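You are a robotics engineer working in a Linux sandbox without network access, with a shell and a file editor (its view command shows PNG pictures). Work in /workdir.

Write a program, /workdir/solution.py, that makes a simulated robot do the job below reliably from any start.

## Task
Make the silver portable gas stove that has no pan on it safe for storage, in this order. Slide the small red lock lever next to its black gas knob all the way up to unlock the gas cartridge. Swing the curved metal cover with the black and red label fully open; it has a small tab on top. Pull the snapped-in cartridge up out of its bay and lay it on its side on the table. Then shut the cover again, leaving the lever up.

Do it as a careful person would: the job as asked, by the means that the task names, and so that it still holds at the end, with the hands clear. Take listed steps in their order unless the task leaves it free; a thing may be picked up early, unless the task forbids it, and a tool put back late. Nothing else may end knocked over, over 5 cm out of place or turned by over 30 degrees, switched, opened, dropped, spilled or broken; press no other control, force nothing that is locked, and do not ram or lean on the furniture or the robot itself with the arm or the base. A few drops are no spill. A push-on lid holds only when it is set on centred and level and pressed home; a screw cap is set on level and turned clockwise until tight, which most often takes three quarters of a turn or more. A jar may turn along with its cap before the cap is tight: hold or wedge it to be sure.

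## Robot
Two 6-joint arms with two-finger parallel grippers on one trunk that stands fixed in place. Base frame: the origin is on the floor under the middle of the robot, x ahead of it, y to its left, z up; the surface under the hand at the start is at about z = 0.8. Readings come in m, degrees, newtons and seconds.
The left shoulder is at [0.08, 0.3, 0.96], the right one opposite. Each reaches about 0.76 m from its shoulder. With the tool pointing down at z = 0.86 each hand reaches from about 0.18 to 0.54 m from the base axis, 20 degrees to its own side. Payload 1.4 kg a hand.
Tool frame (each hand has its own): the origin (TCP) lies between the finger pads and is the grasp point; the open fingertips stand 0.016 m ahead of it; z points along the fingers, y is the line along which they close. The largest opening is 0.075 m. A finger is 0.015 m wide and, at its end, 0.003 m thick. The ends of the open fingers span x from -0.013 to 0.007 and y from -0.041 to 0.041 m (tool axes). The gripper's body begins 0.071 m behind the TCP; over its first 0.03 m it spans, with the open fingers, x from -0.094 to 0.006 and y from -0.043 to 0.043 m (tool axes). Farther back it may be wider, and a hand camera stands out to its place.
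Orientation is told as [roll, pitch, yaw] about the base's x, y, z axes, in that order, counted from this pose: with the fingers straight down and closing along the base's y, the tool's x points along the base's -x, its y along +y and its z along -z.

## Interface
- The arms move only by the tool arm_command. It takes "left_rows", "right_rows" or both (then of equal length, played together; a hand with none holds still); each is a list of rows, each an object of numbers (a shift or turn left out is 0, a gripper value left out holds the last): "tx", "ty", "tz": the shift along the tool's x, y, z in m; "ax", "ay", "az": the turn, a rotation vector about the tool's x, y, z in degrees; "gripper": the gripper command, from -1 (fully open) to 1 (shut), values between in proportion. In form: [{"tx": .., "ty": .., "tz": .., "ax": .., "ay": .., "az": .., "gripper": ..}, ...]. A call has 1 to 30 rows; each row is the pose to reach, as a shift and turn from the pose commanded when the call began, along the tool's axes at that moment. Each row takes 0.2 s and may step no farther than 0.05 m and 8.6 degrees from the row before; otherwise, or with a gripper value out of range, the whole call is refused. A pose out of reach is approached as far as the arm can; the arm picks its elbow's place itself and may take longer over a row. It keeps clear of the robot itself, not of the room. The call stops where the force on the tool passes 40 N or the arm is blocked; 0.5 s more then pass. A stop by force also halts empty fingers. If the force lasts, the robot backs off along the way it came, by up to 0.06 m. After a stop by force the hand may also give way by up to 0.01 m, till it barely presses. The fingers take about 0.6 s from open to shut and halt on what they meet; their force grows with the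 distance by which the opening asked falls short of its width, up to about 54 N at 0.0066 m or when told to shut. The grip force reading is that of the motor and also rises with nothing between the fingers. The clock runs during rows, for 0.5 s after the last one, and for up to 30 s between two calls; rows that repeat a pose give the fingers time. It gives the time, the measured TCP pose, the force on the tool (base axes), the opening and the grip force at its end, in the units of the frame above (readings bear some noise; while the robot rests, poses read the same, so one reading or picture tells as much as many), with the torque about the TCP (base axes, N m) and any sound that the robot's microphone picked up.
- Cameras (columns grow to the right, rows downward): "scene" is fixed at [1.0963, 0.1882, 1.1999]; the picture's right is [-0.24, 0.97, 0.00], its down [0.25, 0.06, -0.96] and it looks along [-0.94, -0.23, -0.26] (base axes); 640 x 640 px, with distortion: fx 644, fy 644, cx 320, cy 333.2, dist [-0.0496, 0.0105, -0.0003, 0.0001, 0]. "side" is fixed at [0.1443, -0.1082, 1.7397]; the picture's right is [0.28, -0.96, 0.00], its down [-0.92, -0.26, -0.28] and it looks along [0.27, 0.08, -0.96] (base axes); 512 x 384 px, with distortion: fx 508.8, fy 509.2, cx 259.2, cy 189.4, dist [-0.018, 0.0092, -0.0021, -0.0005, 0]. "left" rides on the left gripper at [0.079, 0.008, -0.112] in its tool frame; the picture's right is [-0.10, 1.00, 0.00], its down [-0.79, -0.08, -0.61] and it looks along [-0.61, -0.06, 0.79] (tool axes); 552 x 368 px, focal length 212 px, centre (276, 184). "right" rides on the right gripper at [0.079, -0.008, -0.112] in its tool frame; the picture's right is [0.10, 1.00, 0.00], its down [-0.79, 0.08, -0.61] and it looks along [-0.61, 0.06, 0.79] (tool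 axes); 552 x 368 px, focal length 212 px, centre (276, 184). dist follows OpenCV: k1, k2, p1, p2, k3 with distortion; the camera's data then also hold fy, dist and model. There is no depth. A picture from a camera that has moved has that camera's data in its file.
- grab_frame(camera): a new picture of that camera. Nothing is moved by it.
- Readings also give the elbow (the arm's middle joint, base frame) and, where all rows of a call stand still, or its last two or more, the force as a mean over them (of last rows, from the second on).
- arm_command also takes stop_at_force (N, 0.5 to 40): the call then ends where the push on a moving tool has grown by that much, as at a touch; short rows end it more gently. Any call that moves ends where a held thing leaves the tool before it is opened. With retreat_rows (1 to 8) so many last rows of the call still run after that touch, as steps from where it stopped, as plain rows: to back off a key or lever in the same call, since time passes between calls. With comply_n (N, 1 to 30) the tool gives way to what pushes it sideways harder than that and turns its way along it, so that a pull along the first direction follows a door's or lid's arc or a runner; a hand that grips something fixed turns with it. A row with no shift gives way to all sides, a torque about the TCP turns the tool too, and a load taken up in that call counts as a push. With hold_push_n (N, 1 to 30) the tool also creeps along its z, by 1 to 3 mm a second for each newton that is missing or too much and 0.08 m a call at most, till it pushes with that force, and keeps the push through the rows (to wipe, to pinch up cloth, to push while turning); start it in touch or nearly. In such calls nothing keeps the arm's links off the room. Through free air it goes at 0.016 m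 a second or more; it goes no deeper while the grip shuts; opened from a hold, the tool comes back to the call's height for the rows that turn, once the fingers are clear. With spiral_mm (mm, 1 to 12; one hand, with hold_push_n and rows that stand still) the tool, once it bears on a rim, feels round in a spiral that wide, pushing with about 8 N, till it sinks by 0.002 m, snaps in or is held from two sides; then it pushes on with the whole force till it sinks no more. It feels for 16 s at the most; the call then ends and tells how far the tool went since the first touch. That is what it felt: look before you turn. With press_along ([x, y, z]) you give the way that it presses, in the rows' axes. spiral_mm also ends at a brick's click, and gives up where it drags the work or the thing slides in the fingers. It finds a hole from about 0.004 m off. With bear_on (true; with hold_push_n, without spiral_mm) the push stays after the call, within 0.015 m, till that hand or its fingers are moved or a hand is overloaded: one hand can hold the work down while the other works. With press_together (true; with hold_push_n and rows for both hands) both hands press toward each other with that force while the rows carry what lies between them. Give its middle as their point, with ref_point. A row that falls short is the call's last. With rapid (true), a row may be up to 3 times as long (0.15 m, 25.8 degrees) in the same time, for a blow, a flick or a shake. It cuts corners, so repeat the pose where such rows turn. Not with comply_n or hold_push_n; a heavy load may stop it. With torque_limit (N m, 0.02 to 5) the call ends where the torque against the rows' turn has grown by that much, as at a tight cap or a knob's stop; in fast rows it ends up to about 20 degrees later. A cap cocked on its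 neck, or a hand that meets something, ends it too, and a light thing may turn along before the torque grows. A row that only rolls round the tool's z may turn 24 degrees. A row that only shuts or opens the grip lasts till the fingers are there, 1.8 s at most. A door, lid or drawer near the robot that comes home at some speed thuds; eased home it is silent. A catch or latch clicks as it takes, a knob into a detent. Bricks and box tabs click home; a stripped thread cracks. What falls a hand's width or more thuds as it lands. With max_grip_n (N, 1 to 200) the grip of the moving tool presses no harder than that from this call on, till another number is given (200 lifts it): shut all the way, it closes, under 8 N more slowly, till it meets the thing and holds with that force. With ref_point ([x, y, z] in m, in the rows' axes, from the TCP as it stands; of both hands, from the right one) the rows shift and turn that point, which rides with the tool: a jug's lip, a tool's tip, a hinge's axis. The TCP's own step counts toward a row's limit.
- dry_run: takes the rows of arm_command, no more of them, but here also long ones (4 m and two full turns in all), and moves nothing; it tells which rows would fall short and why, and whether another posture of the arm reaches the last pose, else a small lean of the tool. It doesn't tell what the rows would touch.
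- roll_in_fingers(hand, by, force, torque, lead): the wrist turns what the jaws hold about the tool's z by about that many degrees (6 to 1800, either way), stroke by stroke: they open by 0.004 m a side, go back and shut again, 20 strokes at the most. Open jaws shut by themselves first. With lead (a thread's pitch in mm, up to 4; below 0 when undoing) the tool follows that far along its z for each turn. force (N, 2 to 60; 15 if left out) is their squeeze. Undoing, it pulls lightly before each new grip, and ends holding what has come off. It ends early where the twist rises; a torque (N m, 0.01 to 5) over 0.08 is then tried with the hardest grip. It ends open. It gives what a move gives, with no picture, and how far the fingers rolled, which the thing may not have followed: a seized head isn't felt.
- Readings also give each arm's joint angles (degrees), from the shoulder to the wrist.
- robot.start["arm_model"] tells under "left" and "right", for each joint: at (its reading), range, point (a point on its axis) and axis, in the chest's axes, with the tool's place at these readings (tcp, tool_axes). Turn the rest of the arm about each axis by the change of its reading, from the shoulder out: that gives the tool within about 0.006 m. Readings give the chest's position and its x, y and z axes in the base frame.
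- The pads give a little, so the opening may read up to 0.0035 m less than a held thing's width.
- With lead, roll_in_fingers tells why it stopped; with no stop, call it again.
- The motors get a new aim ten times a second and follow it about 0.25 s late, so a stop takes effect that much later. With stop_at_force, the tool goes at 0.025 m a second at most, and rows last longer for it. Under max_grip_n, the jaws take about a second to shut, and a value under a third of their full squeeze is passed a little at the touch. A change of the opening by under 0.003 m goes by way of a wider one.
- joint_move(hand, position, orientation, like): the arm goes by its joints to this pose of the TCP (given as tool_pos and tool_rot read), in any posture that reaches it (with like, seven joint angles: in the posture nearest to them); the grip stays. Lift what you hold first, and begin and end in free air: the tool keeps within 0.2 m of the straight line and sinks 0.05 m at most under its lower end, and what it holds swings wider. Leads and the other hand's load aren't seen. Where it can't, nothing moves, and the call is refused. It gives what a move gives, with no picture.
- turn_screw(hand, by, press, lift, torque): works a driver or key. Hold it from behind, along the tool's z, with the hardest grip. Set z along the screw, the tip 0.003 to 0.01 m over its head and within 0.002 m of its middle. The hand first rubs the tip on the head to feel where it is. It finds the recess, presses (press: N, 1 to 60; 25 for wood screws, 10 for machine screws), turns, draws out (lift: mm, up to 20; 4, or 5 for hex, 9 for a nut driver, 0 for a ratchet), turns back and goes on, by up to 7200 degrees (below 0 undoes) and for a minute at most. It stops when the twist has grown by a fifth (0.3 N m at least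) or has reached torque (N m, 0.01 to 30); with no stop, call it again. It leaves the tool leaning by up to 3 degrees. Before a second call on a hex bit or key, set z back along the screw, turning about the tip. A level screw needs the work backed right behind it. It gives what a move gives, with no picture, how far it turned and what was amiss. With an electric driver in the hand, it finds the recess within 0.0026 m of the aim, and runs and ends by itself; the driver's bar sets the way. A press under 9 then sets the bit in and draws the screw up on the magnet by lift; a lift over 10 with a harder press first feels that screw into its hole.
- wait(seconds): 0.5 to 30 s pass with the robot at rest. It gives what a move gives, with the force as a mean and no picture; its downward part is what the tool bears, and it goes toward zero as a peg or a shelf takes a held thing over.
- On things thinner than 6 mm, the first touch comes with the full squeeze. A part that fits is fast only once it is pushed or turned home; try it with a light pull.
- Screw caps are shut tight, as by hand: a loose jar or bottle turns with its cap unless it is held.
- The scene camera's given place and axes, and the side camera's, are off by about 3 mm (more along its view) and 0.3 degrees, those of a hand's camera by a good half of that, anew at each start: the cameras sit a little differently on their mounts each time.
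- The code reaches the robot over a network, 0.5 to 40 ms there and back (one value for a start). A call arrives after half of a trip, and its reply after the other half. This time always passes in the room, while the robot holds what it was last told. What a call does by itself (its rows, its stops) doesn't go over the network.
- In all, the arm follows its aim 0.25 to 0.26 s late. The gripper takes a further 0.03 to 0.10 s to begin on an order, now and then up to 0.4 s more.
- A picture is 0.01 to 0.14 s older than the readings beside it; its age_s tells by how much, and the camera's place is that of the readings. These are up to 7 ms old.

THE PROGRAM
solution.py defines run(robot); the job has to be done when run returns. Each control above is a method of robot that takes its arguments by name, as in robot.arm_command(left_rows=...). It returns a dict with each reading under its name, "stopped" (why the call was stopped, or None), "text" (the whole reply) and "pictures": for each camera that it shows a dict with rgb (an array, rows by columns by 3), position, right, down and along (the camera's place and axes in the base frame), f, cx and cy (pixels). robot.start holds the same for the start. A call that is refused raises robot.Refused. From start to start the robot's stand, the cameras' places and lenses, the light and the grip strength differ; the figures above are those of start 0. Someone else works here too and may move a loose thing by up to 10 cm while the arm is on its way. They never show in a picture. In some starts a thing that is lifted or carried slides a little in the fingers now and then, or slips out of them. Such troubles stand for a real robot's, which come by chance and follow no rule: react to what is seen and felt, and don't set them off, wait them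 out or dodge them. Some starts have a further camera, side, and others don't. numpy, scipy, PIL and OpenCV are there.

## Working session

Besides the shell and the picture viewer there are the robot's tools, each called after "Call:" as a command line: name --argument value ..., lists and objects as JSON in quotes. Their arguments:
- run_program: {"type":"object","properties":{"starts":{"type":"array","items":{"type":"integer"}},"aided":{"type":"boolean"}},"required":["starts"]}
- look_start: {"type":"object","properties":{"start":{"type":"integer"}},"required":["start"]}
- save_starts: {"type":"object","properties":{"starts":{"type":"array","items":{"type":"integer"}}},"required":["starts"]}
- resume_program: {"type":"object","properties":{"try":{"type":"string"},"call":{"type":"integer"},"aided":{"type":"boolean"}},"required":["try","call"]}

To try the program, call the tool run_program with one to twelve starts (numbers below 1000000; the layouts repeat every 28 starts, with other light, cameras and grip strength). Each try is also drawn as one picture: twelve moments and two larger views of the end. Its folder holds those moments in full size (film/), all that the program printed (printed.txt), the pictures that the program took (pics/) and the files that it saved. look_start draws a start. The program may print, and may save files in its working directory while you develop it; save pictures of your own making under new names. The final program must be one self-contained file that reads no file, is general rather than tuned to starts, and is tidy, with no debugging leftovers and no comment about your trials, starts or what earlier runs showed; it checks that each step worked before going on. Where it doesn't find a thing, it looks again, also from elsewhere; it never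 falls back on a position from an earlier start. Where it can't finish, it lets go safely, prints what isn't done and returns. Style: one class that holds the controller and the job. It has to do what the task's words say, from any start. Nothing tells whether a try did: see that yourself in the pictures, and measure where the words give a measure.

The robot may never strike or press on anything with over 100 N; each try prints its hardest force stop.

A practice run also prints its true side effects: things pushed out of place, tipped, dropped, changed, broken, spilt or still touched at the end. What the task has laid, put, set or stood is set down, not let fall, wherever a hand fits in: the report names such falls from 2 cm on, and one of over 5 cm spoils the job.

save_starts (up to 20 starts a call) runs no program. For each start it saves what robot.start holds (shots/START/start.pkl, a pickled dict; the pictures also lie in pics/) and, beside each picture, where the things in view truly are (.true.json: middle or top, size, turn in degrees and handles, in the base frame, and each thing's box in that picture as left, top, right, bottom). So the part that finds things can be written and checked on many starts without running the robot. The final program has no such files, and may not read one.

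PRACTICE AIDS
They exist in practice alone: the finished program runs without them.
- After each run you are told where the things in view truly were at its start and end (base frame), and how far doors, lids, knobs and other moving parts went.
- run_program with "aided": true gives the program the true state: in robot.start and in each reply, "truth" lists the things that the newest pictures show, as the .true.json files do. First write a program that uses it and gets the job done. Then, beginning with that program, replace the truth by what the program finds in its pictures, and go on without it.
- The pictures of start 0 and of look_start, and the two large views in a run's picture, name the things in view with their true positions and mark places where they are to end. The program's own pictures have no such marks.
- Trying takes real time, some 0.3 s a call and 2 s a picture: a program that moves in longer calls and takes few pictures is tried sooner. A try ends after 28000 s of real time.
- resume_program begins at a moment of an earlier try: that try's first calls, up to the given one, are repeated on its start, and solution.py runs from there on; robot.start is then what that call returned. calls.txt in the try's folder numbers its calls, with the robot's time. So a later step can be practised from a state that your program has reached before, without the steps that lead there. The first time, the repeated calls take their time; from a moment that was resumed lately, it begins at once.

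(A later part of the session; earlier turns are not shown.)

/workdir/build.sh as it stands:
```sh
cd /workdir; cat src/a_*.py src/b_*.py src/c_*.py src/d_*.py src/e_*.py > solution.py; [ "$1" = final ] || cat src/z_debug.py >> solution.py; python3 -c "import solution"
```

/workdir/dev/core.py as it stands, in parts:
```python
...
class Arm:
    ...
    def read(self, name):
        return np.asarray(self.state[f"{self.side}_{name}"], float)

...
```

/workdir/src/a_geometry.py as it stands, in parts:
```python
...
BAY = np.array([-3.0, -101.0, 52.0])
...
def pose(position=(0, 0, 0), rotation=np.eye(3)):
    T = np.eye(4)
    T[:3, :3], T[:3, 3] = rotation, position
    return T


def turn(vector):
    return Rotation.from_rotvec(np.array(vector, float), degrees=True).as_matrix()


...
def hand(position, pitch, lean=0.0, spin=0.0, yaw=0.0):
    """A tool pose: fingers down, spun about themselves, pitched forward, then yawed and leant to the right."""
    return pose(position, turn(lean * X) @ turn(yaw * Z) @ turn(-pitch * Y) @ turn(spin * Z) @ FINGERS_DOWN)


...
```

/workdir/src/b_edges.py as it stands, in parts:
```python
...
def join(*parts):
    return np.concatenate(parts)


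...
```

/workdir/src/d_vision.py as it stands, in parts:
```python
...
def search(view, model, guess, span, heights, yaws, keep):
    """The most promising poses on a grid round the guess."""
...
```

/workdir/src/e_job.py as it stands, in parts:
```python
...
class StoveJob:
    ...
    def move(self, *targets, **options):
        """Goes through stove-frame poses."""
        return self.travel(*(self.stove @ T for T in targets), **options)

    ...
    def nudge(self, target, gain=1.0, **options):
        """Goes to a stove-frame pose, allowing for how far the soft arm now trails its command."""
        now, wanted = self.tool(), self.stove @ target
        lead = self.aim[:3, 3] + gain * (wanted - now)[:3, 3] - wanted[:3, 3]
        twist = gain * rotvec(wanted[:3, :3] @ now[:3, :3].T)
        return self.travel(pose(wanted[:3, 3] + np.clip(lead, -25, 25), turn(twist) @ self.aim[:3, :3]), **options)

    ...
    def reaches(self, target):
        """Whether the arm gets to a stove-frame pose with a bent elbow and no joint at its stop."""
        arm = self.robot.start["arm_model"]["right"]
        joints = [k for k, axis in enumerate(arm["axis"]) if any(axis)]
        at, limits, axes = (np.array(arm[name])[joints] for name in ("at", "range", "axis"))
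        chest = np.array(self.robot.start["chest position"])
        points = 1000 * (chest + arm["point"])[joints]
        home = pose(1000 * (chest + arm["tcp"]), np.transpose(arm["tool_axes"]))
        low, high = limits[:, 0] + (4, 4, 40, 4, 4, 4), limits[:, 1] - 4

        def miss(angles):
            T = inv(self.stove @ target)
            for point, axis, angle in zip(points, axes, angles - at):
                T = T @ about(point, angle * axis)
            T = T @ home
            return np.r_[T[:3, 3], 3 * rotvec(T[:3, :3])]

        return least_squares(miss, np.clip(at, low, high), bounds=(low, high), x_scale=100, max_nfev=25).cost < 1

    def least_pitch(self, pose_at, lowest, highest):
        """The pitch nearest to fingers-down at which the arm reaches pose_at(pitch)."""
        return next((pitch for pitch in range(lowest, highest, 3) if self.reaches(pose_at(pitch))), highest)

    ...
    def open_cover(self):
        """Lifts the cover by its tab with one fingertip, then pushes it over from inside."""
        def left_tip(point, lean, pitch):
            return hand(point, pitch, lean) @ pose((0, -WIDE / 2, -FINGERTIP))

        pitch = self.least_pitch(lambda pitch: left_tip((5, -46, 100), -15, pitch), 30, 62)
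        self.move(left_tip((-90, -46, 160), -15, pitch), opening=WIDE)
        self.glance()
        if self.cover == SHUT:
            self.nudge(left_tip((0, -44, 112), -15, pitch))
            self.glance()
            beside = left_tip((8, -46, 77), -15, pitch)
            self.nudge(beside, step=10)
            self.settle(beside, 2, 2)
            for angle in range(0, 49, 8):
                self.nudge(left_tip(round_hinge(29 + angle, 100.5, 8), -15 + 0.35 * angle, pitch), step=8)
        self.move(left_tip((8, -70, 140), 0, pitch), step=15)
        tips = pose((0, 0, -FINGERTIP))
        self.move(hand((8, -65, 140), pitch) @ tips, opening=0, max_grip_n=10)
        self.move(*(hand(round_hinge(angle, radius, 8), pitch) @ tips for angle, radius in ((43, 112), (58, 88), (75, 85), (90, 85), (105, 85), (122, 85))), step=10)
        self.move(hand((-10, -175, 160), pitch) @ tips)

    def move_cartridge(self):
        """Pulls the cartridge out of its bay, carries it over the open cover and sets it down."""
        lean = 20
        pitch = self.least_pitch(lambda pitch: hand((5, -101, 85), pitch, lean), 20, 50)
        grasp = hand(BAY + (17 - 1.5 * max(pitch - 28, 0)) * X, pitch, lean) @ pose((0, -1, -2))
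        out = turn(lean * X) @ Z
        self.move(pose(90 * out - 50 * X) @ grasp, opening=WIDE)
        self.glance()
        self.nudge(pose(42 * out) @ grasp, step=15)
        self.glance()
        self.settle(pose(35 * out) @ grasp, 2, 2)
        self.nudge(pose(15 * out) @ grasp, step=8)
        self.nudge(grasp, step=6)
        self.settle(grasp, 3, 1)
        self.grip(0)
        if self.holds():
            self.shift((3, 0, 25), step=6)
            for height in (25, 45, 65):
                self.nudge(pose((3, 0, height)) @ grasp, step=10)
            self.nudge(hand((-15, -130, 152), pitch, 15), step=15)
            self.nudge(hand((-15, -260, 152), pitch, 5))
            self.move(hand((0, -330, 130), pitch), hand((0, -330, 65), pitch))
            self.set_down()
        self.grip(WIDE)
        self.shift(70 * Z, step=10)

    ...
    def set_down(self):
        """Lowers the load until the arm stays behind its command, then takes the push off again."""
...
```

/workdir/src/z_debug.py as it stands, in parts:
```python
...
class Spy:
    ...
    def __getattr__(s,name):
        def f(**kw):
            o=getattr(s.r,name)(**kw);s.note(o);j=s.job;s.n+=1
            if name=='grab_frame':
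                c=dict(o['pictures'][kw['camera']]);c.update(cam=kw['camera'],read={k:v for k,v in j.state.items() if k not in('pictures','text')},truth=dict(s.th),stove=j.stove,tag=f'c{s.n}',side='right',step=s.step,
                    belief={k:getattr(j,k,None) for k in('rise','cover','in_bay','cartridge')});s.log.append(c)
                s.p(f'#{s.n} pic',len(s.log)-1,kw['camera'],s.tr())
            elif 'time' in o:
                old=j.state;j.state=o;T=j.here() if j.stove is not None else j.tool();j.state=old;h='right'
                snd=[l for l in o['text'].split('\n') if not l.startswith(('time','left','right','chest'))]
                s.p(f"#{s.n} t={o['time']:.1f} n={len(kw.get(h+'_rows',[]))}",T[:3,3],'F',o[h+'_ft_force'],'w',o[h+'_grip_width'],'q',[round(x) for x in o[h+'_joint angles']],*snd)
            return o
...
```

View /workdir/runs/013_start9/film.png

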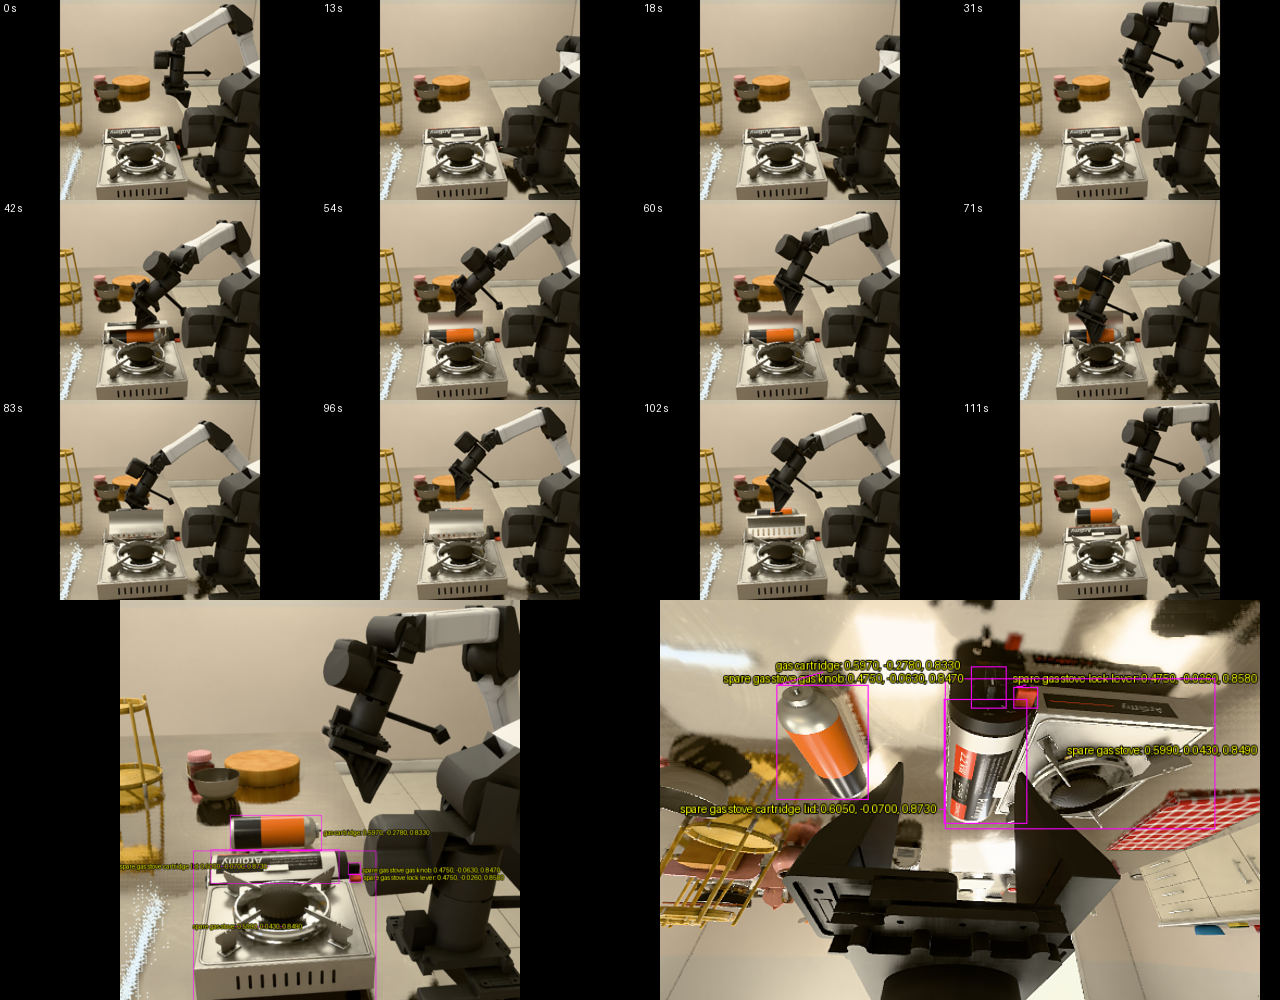

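```bash
cd /workdir && sed -n '/== move_cartridge/,/== shut/p' runs/013_start9/trace.txt | grep '^#.. t' | head -18; sed -n 54,64p runs/013_start9/calls.txt; for s in 8 10; do sed -n '/== move_cartridge/,/== shut/p' runs/013_start$s/trace.txt | grep '^#.. t' | head -16; done; cat runs/013_start9/printed.txt; ls runs/013_start9
```

```text
#48 t=60.3 n=6 [ -38.9 -131.3  146. ] F [-4.8, -0.9, -0.1] w 0.0751 q [19, 42, 0, 60, 45, 83, 27]
#50 t=62.5 n=6 [  11.9 -118.1   91.5] F [-9.9, -3.1, -0.7] w 0.0751 q [18, 62, 0, 36, 49, 82, 27]
#52 t=63.7 n=1 [  13.3 -116.8   85.8] F [-3.2, -1.4, -0.7] w 0.0751 q [18, 66, 0, 31, 52, 82, 28]
#53 t=64.4 n=1 [  10.6 -117.    80.7] F [6.7, 2.4, -0.3] w 0.0751 q [19, 65, 0, 32, 51, 82, 28]
#54 t=65.6 n=3 [  10.6 -108.8   67.3] F [2.6, 0.3, -0.7] w 0.0751 q [20, 64, 0, 37, 46, 83, 28]
#55 t=66.7 n=3 [  13.7 -103.1   62.4] F [-4.3, -2.7, 1.5] w 0.0751 q [20, 65, 0, 37, 45, 83, 28]
#56 t=67.7 n=1 [  10.9 -101.5   51.5] F [-15.5, -6.9, -0.5] w 0.0751 q [20, 66, 0, 38, 45, 84, 29]
#57 t=69.2 n=1 [ 11.1 -99.5  51.6] F [-0.7, -1.3, 0.7] w 0.0653 q [20, 66, 0, 37, 44, 83, 29]
#58 t=70.7 n=5 [   2.2 -102.9   37.4] F [10.0, 3.9, -4.9] w 0.0653 q [20, 75, 0, 22, 57, 83, 28]
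#59 t=72.0 n=4 [  14.3 -100.8   58.8] F [3.3, 0.9, -8.0] w 0.0653 q [20, 71, 0, 26, 52, 84, 29]
#60 t=73.2 n=3 [  16.2 -101.7  111.6] F [-5.0, -1.6, -0.2] w 0.0654 q [20, 70, 0, 17, 58, 84, 29] heard: pop
#61 t=73.9 n=1 [  15.3 -102.4  105.7] F [-6.0, -2.3, -2.1] w 0.0654 q [20, 70, 0, 18, 58, 84, 29]
#62 t=75.4 n=5 [ -15.1 -130.8  135.4] F [7.9, 3.1, -2.4] w 0.0654 q [20, 64, 0, 20, 68, 87, 26]
#63 t=77.2 n=6 [ -19.8 -196.4  142.7] F [-10.0, 6.9, -5.5] w 0.0654 q [13, 48, 0, 49, 53, 81, 14]
#64 t=79.1 n=7 [ -10.  -330.1   46.9] F [0.0, 0.5, 0.4] w 0.0654 q [2, 48, 0, 69, 36, 91, 4]
#65 t=80.0 n=2 [  -8.2 -329.    38.2] F [3.8, 1.1, -1.4] w 0.0654 q [2, 49, 0, 70, 34, 91, 4]
#66 t=81.0 n=2 [  -6.3 -329.1   30.9] F [0.5, 0.3, -0.4] w 0.0654 q [2, 49, 0, 71, 32, 91, 4]
#67 t=81.9 n=2 [  -5.  -330.2   30.2] F [0.9, 0.3, 2.4] w 0.0654 q [2, 49, 0, 71, 32, 91, 4]
54 65.6 s arm_command
55 66.7 s arm_command
56 67.7 s arm_command
57 69.2 s arm_command
58 70.7 s arm_command
59 72.0 s arm_command
60 73.2 s arm_command
61 73.9 s arm_command
62 75.4 s arm_command
63 77.2 s arm_command
64 79.1 s arm_command
#46 t=57.5 n=6 [ -38.7 -132.8  142. ] F [-2.3, 0.8, 1.7] w 0.0746 q [16, 22, 0, 89, 44, 78, 22]
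#48 t=59.4 n=5 [  11.7 -118.2   90.6] F [-6.5, -1.9, -0.5] w 0.0746 q [16, 36, 0, 80, 39, 77, 22]
#50 t=60.6 n=1 [  16.9 -115.1   87.8] F [1.8, -0.2, 0.9] w 0.0746 q [16, 37, 0, 80, 37, 77, 22]
#51 t=61.3 n=1 [  14.7 -115.6   85.6] F [3.1, 1.2, 1.7] w 0.0746 q [16, 37, 0, 80, 37, 77, 22]
#52 t=62.5 n=3 [  14.1 -105.9   73.3] F [0.5, -1.0, 2.0] w 0.0746 q [17, 38, 0, 82, 34, 78, 24]
#53 t=63.8 n=4 [  12.9 -102.9   53.7] F [-6.5, -2.1, 1.3] w 0.0746 q [18, 39, 0, 84, 31, 78, 24]
#54 t=65.2 n=1 [ 13.6 -99.9  54.8] F [-5.5, -1.6, 0.4] w 0.0653 q [18, 39, 0, 84, 30, 78, 24]
#55 t=66.7 n=5 [   8.  -105.3   60.2] F [-3.4, -0.8, -3.2] w 0.0653 q [18, 40, 0, 81, 36, 78, 24] heard: pop
#56 t=67.9 n=3 [  11.5 -105.6   66.9] F [3.9, 1.4, -5.5] w 0.0653 q [18, 40, 0, 79, 38, 79, 24]
#57 t=69.2 n=4 [  17.1 -103.1   94.5] F [-2.2, -0.7, -5.4] w 0.0653 q [17, 38, 0, 76, 40, 78, 24]
#58 t=70.3 n=3 [  18.1 -102.9  116. ] F [-1.0, 0.1, -6.9] w 0.0653 q [17, 37, 0, 72, 45, 78, 24]
#59 t=71.7 n=4 [ -10.8 -126.   158.4] F [9.8, 3.3, -0.2] w 0.0653 q [17, 28, 0, 76, 50, 81, 21]
#60 t=73.4 n=6 [ -14.8 -256.9  155.3] F [5.9, 0.9, -1.6] w 0.0653 q [3, 25, 0, 80, 55, 85, 5]
#61 t=75.3 n=7 [  -7.6 -327.7   60.2] F [-3.0, 0.2, -1.3] w 0.0653 q [-4, 32, 0, 91, 39, 88, -3]
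#62 t=76.2 n=2 [  -6.6 -327.9   53. ] F [0.3, 0.1, 0.6] w 0.0653 q [-4, 33, 0, 92, 37, 88, -3]
#63 t=77.2 n=2 [  -7.8 -327.9   45.1] F [-1.7, 0.5, -1.8] w 0.0653 q [-4, 33, 0, 93, 36, 88, -3]
#45 t=56.4 n=6 [ -38.4 -134.1  140.6] F [-2.4, -0.3, -0.3] w 0.075 q [23, 23, 0, 87, 41, 82, 31]
#47 t=58.5 n=6 [  12.3 -116.6   92.6] F [-7.3, -2.0, -0.6] w 0.075 q [22, 38, 0, 77, 37, 80, 30]
#49 t=59.7 n=1 [  14.6 -115.7   88.4] F [-4.4, -1.3, -0.7] w 0.075 q [22, 38, 0, 77, 36, 80, 30]
#50 t=60.5 n=1 [  14.7 -115.1   88.4] F [-2.3, -0.2, 1.2] w 0.075 q [22, 38, 0, 77, 36, 80, 30]
#51 t=61.6 n=3 [  16.  -107.1   70.1] F [-3.7, -2.3, 1.9] w 0.075 q [23, 40, 0, 79, 32, 82, 31]
#52 t=62.7 n=3 [  13.5 -101.9   55.1] F [-1.7, -1.3, 1.1] w 0.075 q [24, 42, 0, 79, 30, 81, 32]
#53 t=64.2 n=1 [ 14.  -98.5  56. ] F [-3.8, -2.2, 0.9] w 0.0651 q [24, 42, 0, 79, 29, 81, 32]
#54 t=65.7 n=5 [   6.4 -105.9   60.4] F [-5.4, -2.5, -4.3] w 0.0651 q [24, 42, 0, 77, 36, 82, 32] heard: pop
#55 t=66.8 n=3 [  13.8 -105.4   68.1] F [-3.6, -2.0, -5.2] w 0.0651 q [24, 42, 0, 75, 36, 82, 32]
#56 t=68.2 n=4 [  18.  -103.5   91.7] F [-2.9, -0.8, -7.2] w 0.0651 q [24, 41, 0, 72, 39, 82, 31]
#57 t=69.3 n=3 [  16.9 -101.5  114.1] F [-6.0, -2.6, -6.9] w 0.0651 q [24, 39, 0, 69, 43, 82, 31]
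#58 t=70.6 n=4 [ -11.  -126.4  158.1] F [8.4, 3.0, -1.5] w 0.0651 q [24, 30, 0, 74, 48, 84, 30]
#59 t=72.4 n=6 [ -15.4 -258.1  155.3] F [6.0, 2.3, -0.8] w 0.0654 q [11, 23, 0, 83, 52, 88, 14]
#60 t=74.3 n=7 [  -6.4 -330.7   61.6] F [0.6, 0.3, -1.7] w 0.0654 q [3, 29, 0, 95, 36, 91, 6]
#61 t=75.2 n=2 [  -6.5 -330.2   54.1] F [-1.3, -0.4, -1.5] w 0.0654 q [3, 30, 0, 96, 34, 91, 6]
#62 t=76.2 n=2 [  -6.2 -330.7   46.3] F [0.1, 0.5, -1.1] w 0.0654 q [3, 31, 0, 97, 33, 91, 6]
calls.txt
film
film.png
log.pkl
pics
printed.txt
solution.py
trace.txt
```

```bash
cd /workdir && python3 - <<'EOF'
s=open('src/e_job.py').read()
s=s.replace("(4, 4, 40, 4, 4, 4)","(4, 4, 53, 4, 4, 4)")
s=s.replace("opening=0, max_grip_n=10","opening=1")
i=s.index('        lean = 20\n');j=s.index('        out = turn(lean')
s=s[:i]+'''        def grasp_at(pitch):
            return hand(BAY + (17 - 2.0 * max(pitch - 24, 0)) * X, pitch, lean) @ pose((0, -1, -2))

        def carried(point, lean):
            return hand(point, self.least_pitch(lambda pitch: hand(point, pitch, lean), pitch, pitch + 12), lean)

        lean = 24
        pitch = self.least_pitch(lambda pitch: pose(15 * Z) @ grasp_at(pitch), 20, 50)
        grasp = grasp_at(pitch)
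'''+s[j:]
i=s.index('            for height in (25');j=s.index('            self.set_down()')
s=s[:i]+'''            for height in (25, 45, 68):
                self.nudge(carried(grasp[:3, 3] + (3, 0, height), lean), step=10)
            self.nudge(carried(grasp[:3, 3] + (-35, -30, 120), lean), step=15)
            self.nudge(carried(grasp[:3, 3] + (-35, -170, 120), 10))
            self.move(hand((0, -330, 135), pitch), hand((0, -330, 65), pitch))
'''+s[j:]
s=s.replace("range(lowest, highest, 3)","range(lowest, highest, 2)")
open('src/e_job.py','w').write(s)
s=open('src/z_debug.py').read()
s=s.replace("if not l.startswith(('time','left','right','chest'))]","if l.split(':')[0] not in s.start or l.startswith('stopped')]")
open('src/z_debug.py','w').write(s)
EOF
sh build.sh; cat > sm.py <<'EOF'
import sys,glob,re
for d in sorted(glob.glob(f'runs/{sys.argv[1]}*')):
    t=open(d+'/trace.txt').read().split('\n');o=[];minel=999;last=''
    for l in t:
        if l.startswith('=='): o.append('|'+l[3:8])
        elif l.startswith('!!'): o.append(l)
        elif l.startswith('  track'): w=l.split();o.append(f'{w[1]}/{w[2][1:]}')
        elif l.startswith('  survey'): w=l.split();o.append(f'r{w[2]}')
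        elif ' t=' in l:
            q=re.search(r'q \[([^\]]*)\](.*)',l);minel=min(minel,int(q[1].split(',')[3]))
            if q[2].strip(): o.append('<'+q[2].strip().replace('heard: ','')[:90]+'>')
        elif ' pic ' in l:
            m=re.search(r'st=\[([^\]]*)\]',l)
            if m:
                p=[float(x) for x in m[1].split(',')]
                if last and max(abs(a-b) for a,b in zip(p,last))>0.0035: o.append(f'MOVED{p}')
                last=p
    print(d[5:],'elbow',minel,' '.join(o))
EOF
python3 sm.py 013
```

```text
013_start10 elbow 39 217/.83 r0.0 |raise 127/.98 103/.96 81/.96 <click> 219/.93 r26.0 |open_ 352/.86 134/.78 215/.91 r26.0 |move_ 172/.9 146/.83 <pop> |set_d 215/.9 r25.5 |shut_ 291/.8 <thud> 218/.9 r26.0
013_start8 elbow 59 221/.84 r0.5 |raise 142/.99 96/.96 100/.97 <click> 221/.92 r26.0 |open_ 369/.87 125/.75 221/.91 r25.5 |move_ 174/.91 139/.82 <pop> |set_d 218/.91 r26.0 |shut_ 310/.85 <thud> 220/.91 r26.0
013_start9 elbow 17 217/.93 r0.5 |raise 149/.99 98/.94 96/.96 <click> 236/.9 r25.5 |open_ 246/.79 105/.71 236/.9 r25.5 |move_ 169/.86 134/.79 <pop> |set_d MOVED[0.599, 0.043, 0.849] 241/.92 r25.5 |shut_ 300/.85 <thud> 228/.92 r26.0
```

Call:
run_program --starts '[9,11,12,13,14,15,17,18]' --aided true

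```text
start 9: the program ran to its end; ended at 113 s after 89 calls; force stops 0; side effects: none; picture: runs/014_start9/film.png
truly, at the start (base frame, m): spare gas stove lock lever middle [0.476, -0.017, 0.832], slid to 0.026 (shut 0.0, open 0.026); spare gas stove cartridge lid middle [0.606, -0.06, 0.873], turned to -0.0 degrees (shut 0.0, open 105.0); spare gas stove middle [0.6, 0.052, 0.849], turned -90.0 degrees; spare gas stove gas knob middle [0.477, -0.054, 0.847], turned to -0.0 degrees (shut 0.0, open -150.0); gas cartridge middle [0.61, -0.049, 0.852], turned -90.0 degrees
truly, at the end (base frame, m): spare gas stove lock lever middle [0.468, -0.014, 0.858], slid to 0.0001 (shut 0.0, open 0.026); spare gas stove cartridge lid middle [0.596, -0.063, 0.873], turned to -0.0 degrees (shut 0.0, open 105.0); spare gas stove middle [0.595, 0.05, 0.849], turned -92.0 degrees; spare gas stove gas knob middle [0.467, -0.051, 0.847], turned to -0.0 degrees (shut 0.0, open -150.0); gas cartridge middle [0.604, -0.266, 0.833], turned -89.0 degrees
truly, parts that move: spare gas stove lock lever slides from 0 (shut) to 26 (open) mm: 26 at the start, -0 to 26 on the way, 0.1 at the end; spare gas stove cartridge lid turns from 0 (shut) to 105 (open) degrees: -0 at the start, -0 to 105 on the way, -0 at the end; spare gas stove gas knob turns from 0 (shut) to -150 (open) degrees: -0 at the start, -0 to -0 on the way, -0 at the end

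start 11: the program ran to its end; ended at 111 s after 88 calls; force stops 0; side effects: none; picture: runs/014_start11/film.png
truly, at the start (base frame, m): spare gas stove lock lever middle [0.426, -0.017, 0.832], slid to 0.026 (shut 0.0, open 0.026); spare gas stove cartridge lid middle [0.556, -0.06, 0.873], turned to -0.0 degrees (shut 0.0, open 105.0); spare gas stove middle [0.55, 0.052, 0.849], turned -90.0 degrees; spare gas stove gas knob middle [0.427, -0.054, 0.847], turned to -0.0 degrees (shut 0.0, open -150.0); gas cartridge middle [0.56, -0.049, 0.852], turned -90.0 degrees; steel bowl middle [0.69, -0.595, 0.83], turned 90.0 degrees
truly, at the end (base frame, m): spare gas stove lock lever middle [0.418, -0.014, 0.858], slid to 0.0001 (shut 0.0, open 0.026); spare gas stove cartridge lid middle [0.546, -0.063, 0.873], turned to -0.0 degrees (shut 0.0, open 105.0); spare gas stove middle [0.545, 0.049, 0.849], turned -92.0 degrees; spare gas stove gas knob middle [0.417, -0.051, 0.847], turned to -0.0 degrees (shut 0.0, open -150.0); gas cartridge middle [0.538, -0.275, 0.833], turned -90.0 degrees
truly, parts that move: spare gas stove lock lever slides from 0 (shut) to 26 (open) mm: 26 at the start, -0 to 26 on the way, 0.1 at the end; spare gas stove cartridge lid turns from 0 (shut) to 105 (open) degrees: -0 at the start, -0 to 105 on the way, -0 at the end; spare gas stove gas knob turns from 0 (shut) to -150 (open) degrees: -0 at the start, -0 to -0 on the way, -0 at the end

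start 12: the program ran to its end; ended at 113 s after 88 calls; force stops 0; side effects: none; picture: runs/014_start12/film.png
truly, at the start (base frame, m): spare gas stove lock lever middle [0.476, -0.017, 0.832], slid to 0.026 (shut 0.0, open 0.026); spare gas stove cartridge lid middle [0.606, -0.06, 0.873], turned to -0.0 degrees (shut 0.0, open 105.0); spare gas stove middle [0.6, 0.052, 0.849], turned -90.0 degrees; spare gas stove gas knob middle [0.477, -0.054, 0.847], turned to -0.0 degrees (shut 0.0, open -150.0); gas cartridge middle [0.61, -0.049, 0.852], turned -90.0 degrees
truly, at the end (base frame, m): spare gas stove lock lever middle [0.466, -0.014, 0.858], slid to 0.0001 (shut 0.0, open 0.026); spare gas stove cartridge lid middle [0.594, -0.064, 0.873], turned to -0.0 degrees (shut 0.0, open 105.0); spare gas stove middle [0.593, 0.048, 0.849], turned -93.0 degrees; spare gas stove gas knob middle [0.465, -0.051, 0.847], turned to -0.0 degrees (shut 0.0, open -150.0); gas cartridge middle [0.605, -0.274, 0.833], turned -89.0 degrees
truly, parts that move: spare gas stove lock lever slides from 0 (shut) to 26 (open) mm: 26 at the start, -0 to 26 on the way, 0.1 at the end; spare gas stove cartridge lid turns from 0 (shut) to 105 (open) degrees: -0 at the start, -0 to 105 on the way, -0 at the end; spare gas stove gas knob turns from 0 (shut) to -150 (open) degrees: -0 at the start, -0 to -0 on the way, -0 at the end

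start 13: the program ran to its end; ended at 108 s after 87 calls; force stops 0; side effects: none; picture: runs/014_start13/film.png
truly, at the start (base frame, m): spare gas stove lock lever middle [0.376, -0.017, 0.832], slid to 0.026 (shut 0.0, open 0.026); spare gas stove cartridge lid middle [0.506, -0.06, 0.873], turned to -0.0 degrees (shut 0.0, open 105.0); spare gas stove middle [0.5, 0.052, 0.849], turned -90.0 degrees; spare gas stove gas knob middle [0.377, -0.054, 0.847], turned to -0.0 degrees (shut 0.0, open -150.0); gas cartridge middle [0.51, -0.049, 0.852], turned -90.0 degrees; steel bowl middle [0.64, -0.595, 0.83], turned 90.0 degrees; tea towel middle [0.75, 0.518, 0.803], its own corners [[0.934, 0.435, 0.801], [0.932, 0.439, 0.803], [0.926, 0.437, 0.804], [0.921, 0.436, 0.806]], 27% lying open
truly, at the end (base frame, m): spare gas stove lock lever middle [0.373, -0.016, 0.858], slid to 0.0 (shut 0.0, open 0.026); spare gas stove cartridge lid middle [0.502, -0.062, 0.873], turned to -0.0 degrees (shut 0.0, open 105.0); spare gas stove middle [0.498, 0.05, 0.849], turned -91.0 degrees; spare gas stove gas knob middle [0.372, -0.053, 0.847], turned to -0.0 degrees (shut 0.0, open -150.0); gas cartridge middle [0.481, -0.272, 0.833], turned -90.0 degrees; tea towel middle [0.75, 0.518, 0.803], its own corners [[0.934, 0.435, 0.801], [0.932, 0.439, 0.803], [0.926, 0.437, 0.804], [0.921, 0.436, 0.806]], 27% lying open
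truly, parts that move: spare gas stove lock lever slides from 0 (shut) to 26 (open) mm: 26 at the start, -0 to 26 on the way, 0 at the end; spare gas stove cartridge lid turns from 0 (shut) to 105 (open) degrees: -0 at the start, -0 to 105 on the way, -0 at the end; spare gas stove gas knob turns from 0 (shut) to -150 (open) degrees: -0 at the start, -0 to -0 on the way, -0 at the end

start 14: the program ran to its end; ended at 112 s after 88 calls; force stops 0; side effects: none; picture: runs/014_start14/film.png
truly, at the start (base frame, m): spare gas stove lock lever middle [0.426, -0.017, 0.832], slid to 0.026 (shut 0.0, open 0.026); spare gas stove cartridge lid middle [0.556, -0.06, 0.873], turned to -0.0 degrees (shut 0.0, open 105.0); spare gas stove middle [0.55, 0.052, 0.849], turned -90.0 degrees; spare gas stove gas knob middle [0.427, -0.054, 0.847], turned to -0.0 degrees (shut 0.0, open -150.0); gas cartridge middle [0.56, -0.049, 0.852], turned -90.0 degrees; steel bowl middle [0.69, -0.595, 0.83], turned 90.0 degrees
truly, at the end (base frame, m): spare gas stove lock lever middle [0.425, -0.016, 0.858], slid to 0.0 (shut 0.0, open 0.026); spare gas stove cartridge lid middle [0.555, -0.061, 0.873], turned to -0.0 degrees (shut 0.0, open 105.0); spare gas stove middle [0.549, 0.052, 0.849], turned -90.0 degrees; spare gas stove gas knob middle [0.425, -0.053, 0.847], turned to -0.0 degrees (shut 0.0, open -150.0); gas cartridge middle [0.547, -0.275, 0.833], turned -90.0 degrees
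truly, parts that move: spare gas stove lock lever slides from 0 (shut) to 26 (open) mm: 26 at the start, -0 to 26 on the way, 0 at the end; spare gas stove cartridge lid turns from 0 (shut) to 105 (open) degrees: -0 at the start, -0 to 105 on the way, -0 at the end; spare gas stove gas knob turns from 0 (shut) to -150 (open) degrees: -0 at the start, -0 to -0 on the way, -0 at the end

start 15: the program ran to its end; ended at 112 s after 89 calls; force stops 0; side effects: none; picture: runs/014_start15/film.png
truly, at the start (base frame, m): spare gas stove lock lever middle [0.376, -0.017, 0.832], slid to 0.026 (shut 0.0, open 0.026); spare gas stove cartridge lid middle [0.506, -0.06, 0.873], turned to -0.0 degrees (shut 0.0, open 105.0); spare gas stove middle [0.5, 0.052, 0.849], turned -90.0 degrees; spare gas stove gas knob middle [0.377, -0.054, 0.847], turned to -0.0 degrees (shut 0.0, open -150.0); gas cartridge middle [0.51, -0.049, 0.852], turned -90.0 degrees; steel bowl middle [0.64, -0.595, 0.83], turned 90.0 degrees; tea towel middle [0.75, 0.518, 0.803], its own corners [[0.934, 0.435, 0.801], [0.932, 0.439, 0.803], [0.926, 0.437, 0.804], [0.921, 0.436, 0.806]], 27% lying open
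truly, at the end (base frame, m): spare gas stove lock lever middle [0.373, -0.017, 0.858], slid to 0.0 (shut 0.0, open 0.026); spare gas stove cartridge lid middle [0.502, -0.062, 0.873], turned to -0.0 degrees (shut 0.0, open 105.0); spare gas stove middle [0.498, 0.05, 0.849], turned -91.0 degrees; spare gas stove gas knob middle [0.373, -0.054, 0.847], turned to -0.0 degrees (shut 0.0, open -150.0); gas cartridge middle [0.489, -0.286, 0.832], turned -89.0 degrees; tea towel middle [0.75, 0.518, 0.803], its own corners [[0.934, 0.435, 0.801], [0.932, 0.439, 0.803], [0.926, 0.437, 0.804], [0.921, 0.436, 0.806]], 27% lying open
truly, parts that move: spare gas stove lock lever slides from 0 (shut) to 26 (open) mm: 26 at the start, -0 to 26 on the way, 0 at the end; spare gas stove cartridge lid turns from 0 (shut) to 105 (open) degrees: -0 at the start, -0 to 105 on the way, -0 at the end; spare gas stove gas knob turns from 0 (shut) to -150 (open) degrees: -0 at the start, -0 to -0 on the way, -0 at the end

start 17: the program ran to its end; ended at 106 s after 82 calls; force stops 0; side effects: none; picture: runs/014_start17/film.png
truly, at the start (base frame, m): spare gas stove lock lever middle [0.376, -0.017, 0.832], slid to 0.026 (shut 0.0, open 0.026); spare gas stove cartridge lid middle [0.506, -0.06, 0.873], turned to -0.0 degrees (shut 0.0, open 105.0); spare gas stove middle [0.5, 0.052, 0.849], turned -90.0 degrees; spare gas stove gas knob middle [0.377, -0.054, 0.847], turned to -0.0 degrees (shut 0.0, open -150.0); gas cartridge middle [0.51, -0.049, 0.852], turned -90.0 degrees; steel bowl middle [0.64, -0.595, 0.83], turned 90.0 degrees; tea towel middle [0.75, 0.518, 0.803], its own corners [[0.934, 0.435, 0.801], [0.932, 0.439, 0.803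], [0.926, 0.437, 0.804], [0.921, 0.436, 0.806]], 27% lying open
truly, at the end (base frame, m): spare gas stove lock lever middle [0.376, -0.017, 0.858], slid to 0.0002 (shut 0.0, open 0.026); spare gas stove cartridge lid middle [0.506, -0.061, 0.873], turned to -0.0 degrees (shut 0.0, open 105.0); spare gas stove middle [0.5, 0.052, 0.849], turned -90.0 degrees; spare gas stove gas knob middle [0.377, -0.054, 0.847], turned to -0.0 degrees (shut 0.0, open -150.0); gas cartridge middle [0.516, -0.041, 0.851], turned -89.0 degrees; tea towel middle [0.75, 0.518, 0.803], its own corners [[0.934, 0.435, 0.801], [0.932, 0.439, 0.803], [0.926, 0.437, 0.804], [0.921, 0.436, 0.806]], 27% lying open
truly, parts that move: spare gas stove lock lever slides from 0 (shut) to 26 (open) mm: 26 at the start, -0 to 26 on the way, 0.2 at the end; spare gas stove cartridge lid turns from 0 (shut) to 105 (open) degrees: -0 at the start, -0 to 105 on the way, -0 at the end; spare gas stove gas knob turns from 0 (shut) to -150 (open) degrees: -0 at the start, -0 to -0 on the way, -0 at the end

start 18: the program ran to its end; ended at 103 s after 81 calls; force stops 0; side effects: none; picture: runs/014_start18/film.png
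truly, at the start (base frame, m): spare gas stove lock lever middle [0.426, -0.017, 0.832], slid to 0.026 (shut 0.0, open 0.026); spare gas stove cartridge lid middle [0.556, -0.06, 0.873], turned to -0.0 degrees (shut 0.0, open 105.0); spare gas stove middle [0.55, 0.052, 0.849], turned -90.0 degrees; spare gas stove gas knob middle [0.427, -0.054, 0.847], turned to -0.0 degrees (shut 0.0, open -150.0); gas cartridge middle [0.56, -0.049, 0.852], turned -90.0 degrees; steel bowl middle [0.69, -0.595, 0.83], turned 90.0 degrees
truly, at the end (base frame, m): spare gas stove lock lever middle [0.425, -0.017, 0.858], slid to 0.0 (shut 0.0, open 0.026); spare gas stove cartridge lid middle [0.555, -0.061, 0.873], turned to -0.0 degrees (shut 0.0, open 105.0); spare gas stove middle [0.55, 0.052, 0.849], turned -90.0 degrees; spare gas stove gas knob middle [0.426, -0.054, 0.847], turned to -0.0 degrees (shut 0.0, open -150.0); gas cartridge middle [0.563, -0.038, 0.851], turned -90.0 degrees
truly, parts that move: spare gas stove lock lever slides from 0 (shut) to 26 (open) mm: 26 at the start, -0 to 26 on the way, 0 at the end; spare gas stove cartridge lid turns from 0 (shut) to 105 (open) degrees: -0 at the start, -0 to 105 on the way, -0 at the end; spare gas stove gas knob turns from 0 (shut) to -150 (open) degrees: -0 at the start, -0 to -0 on the way, -0 at the end
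```

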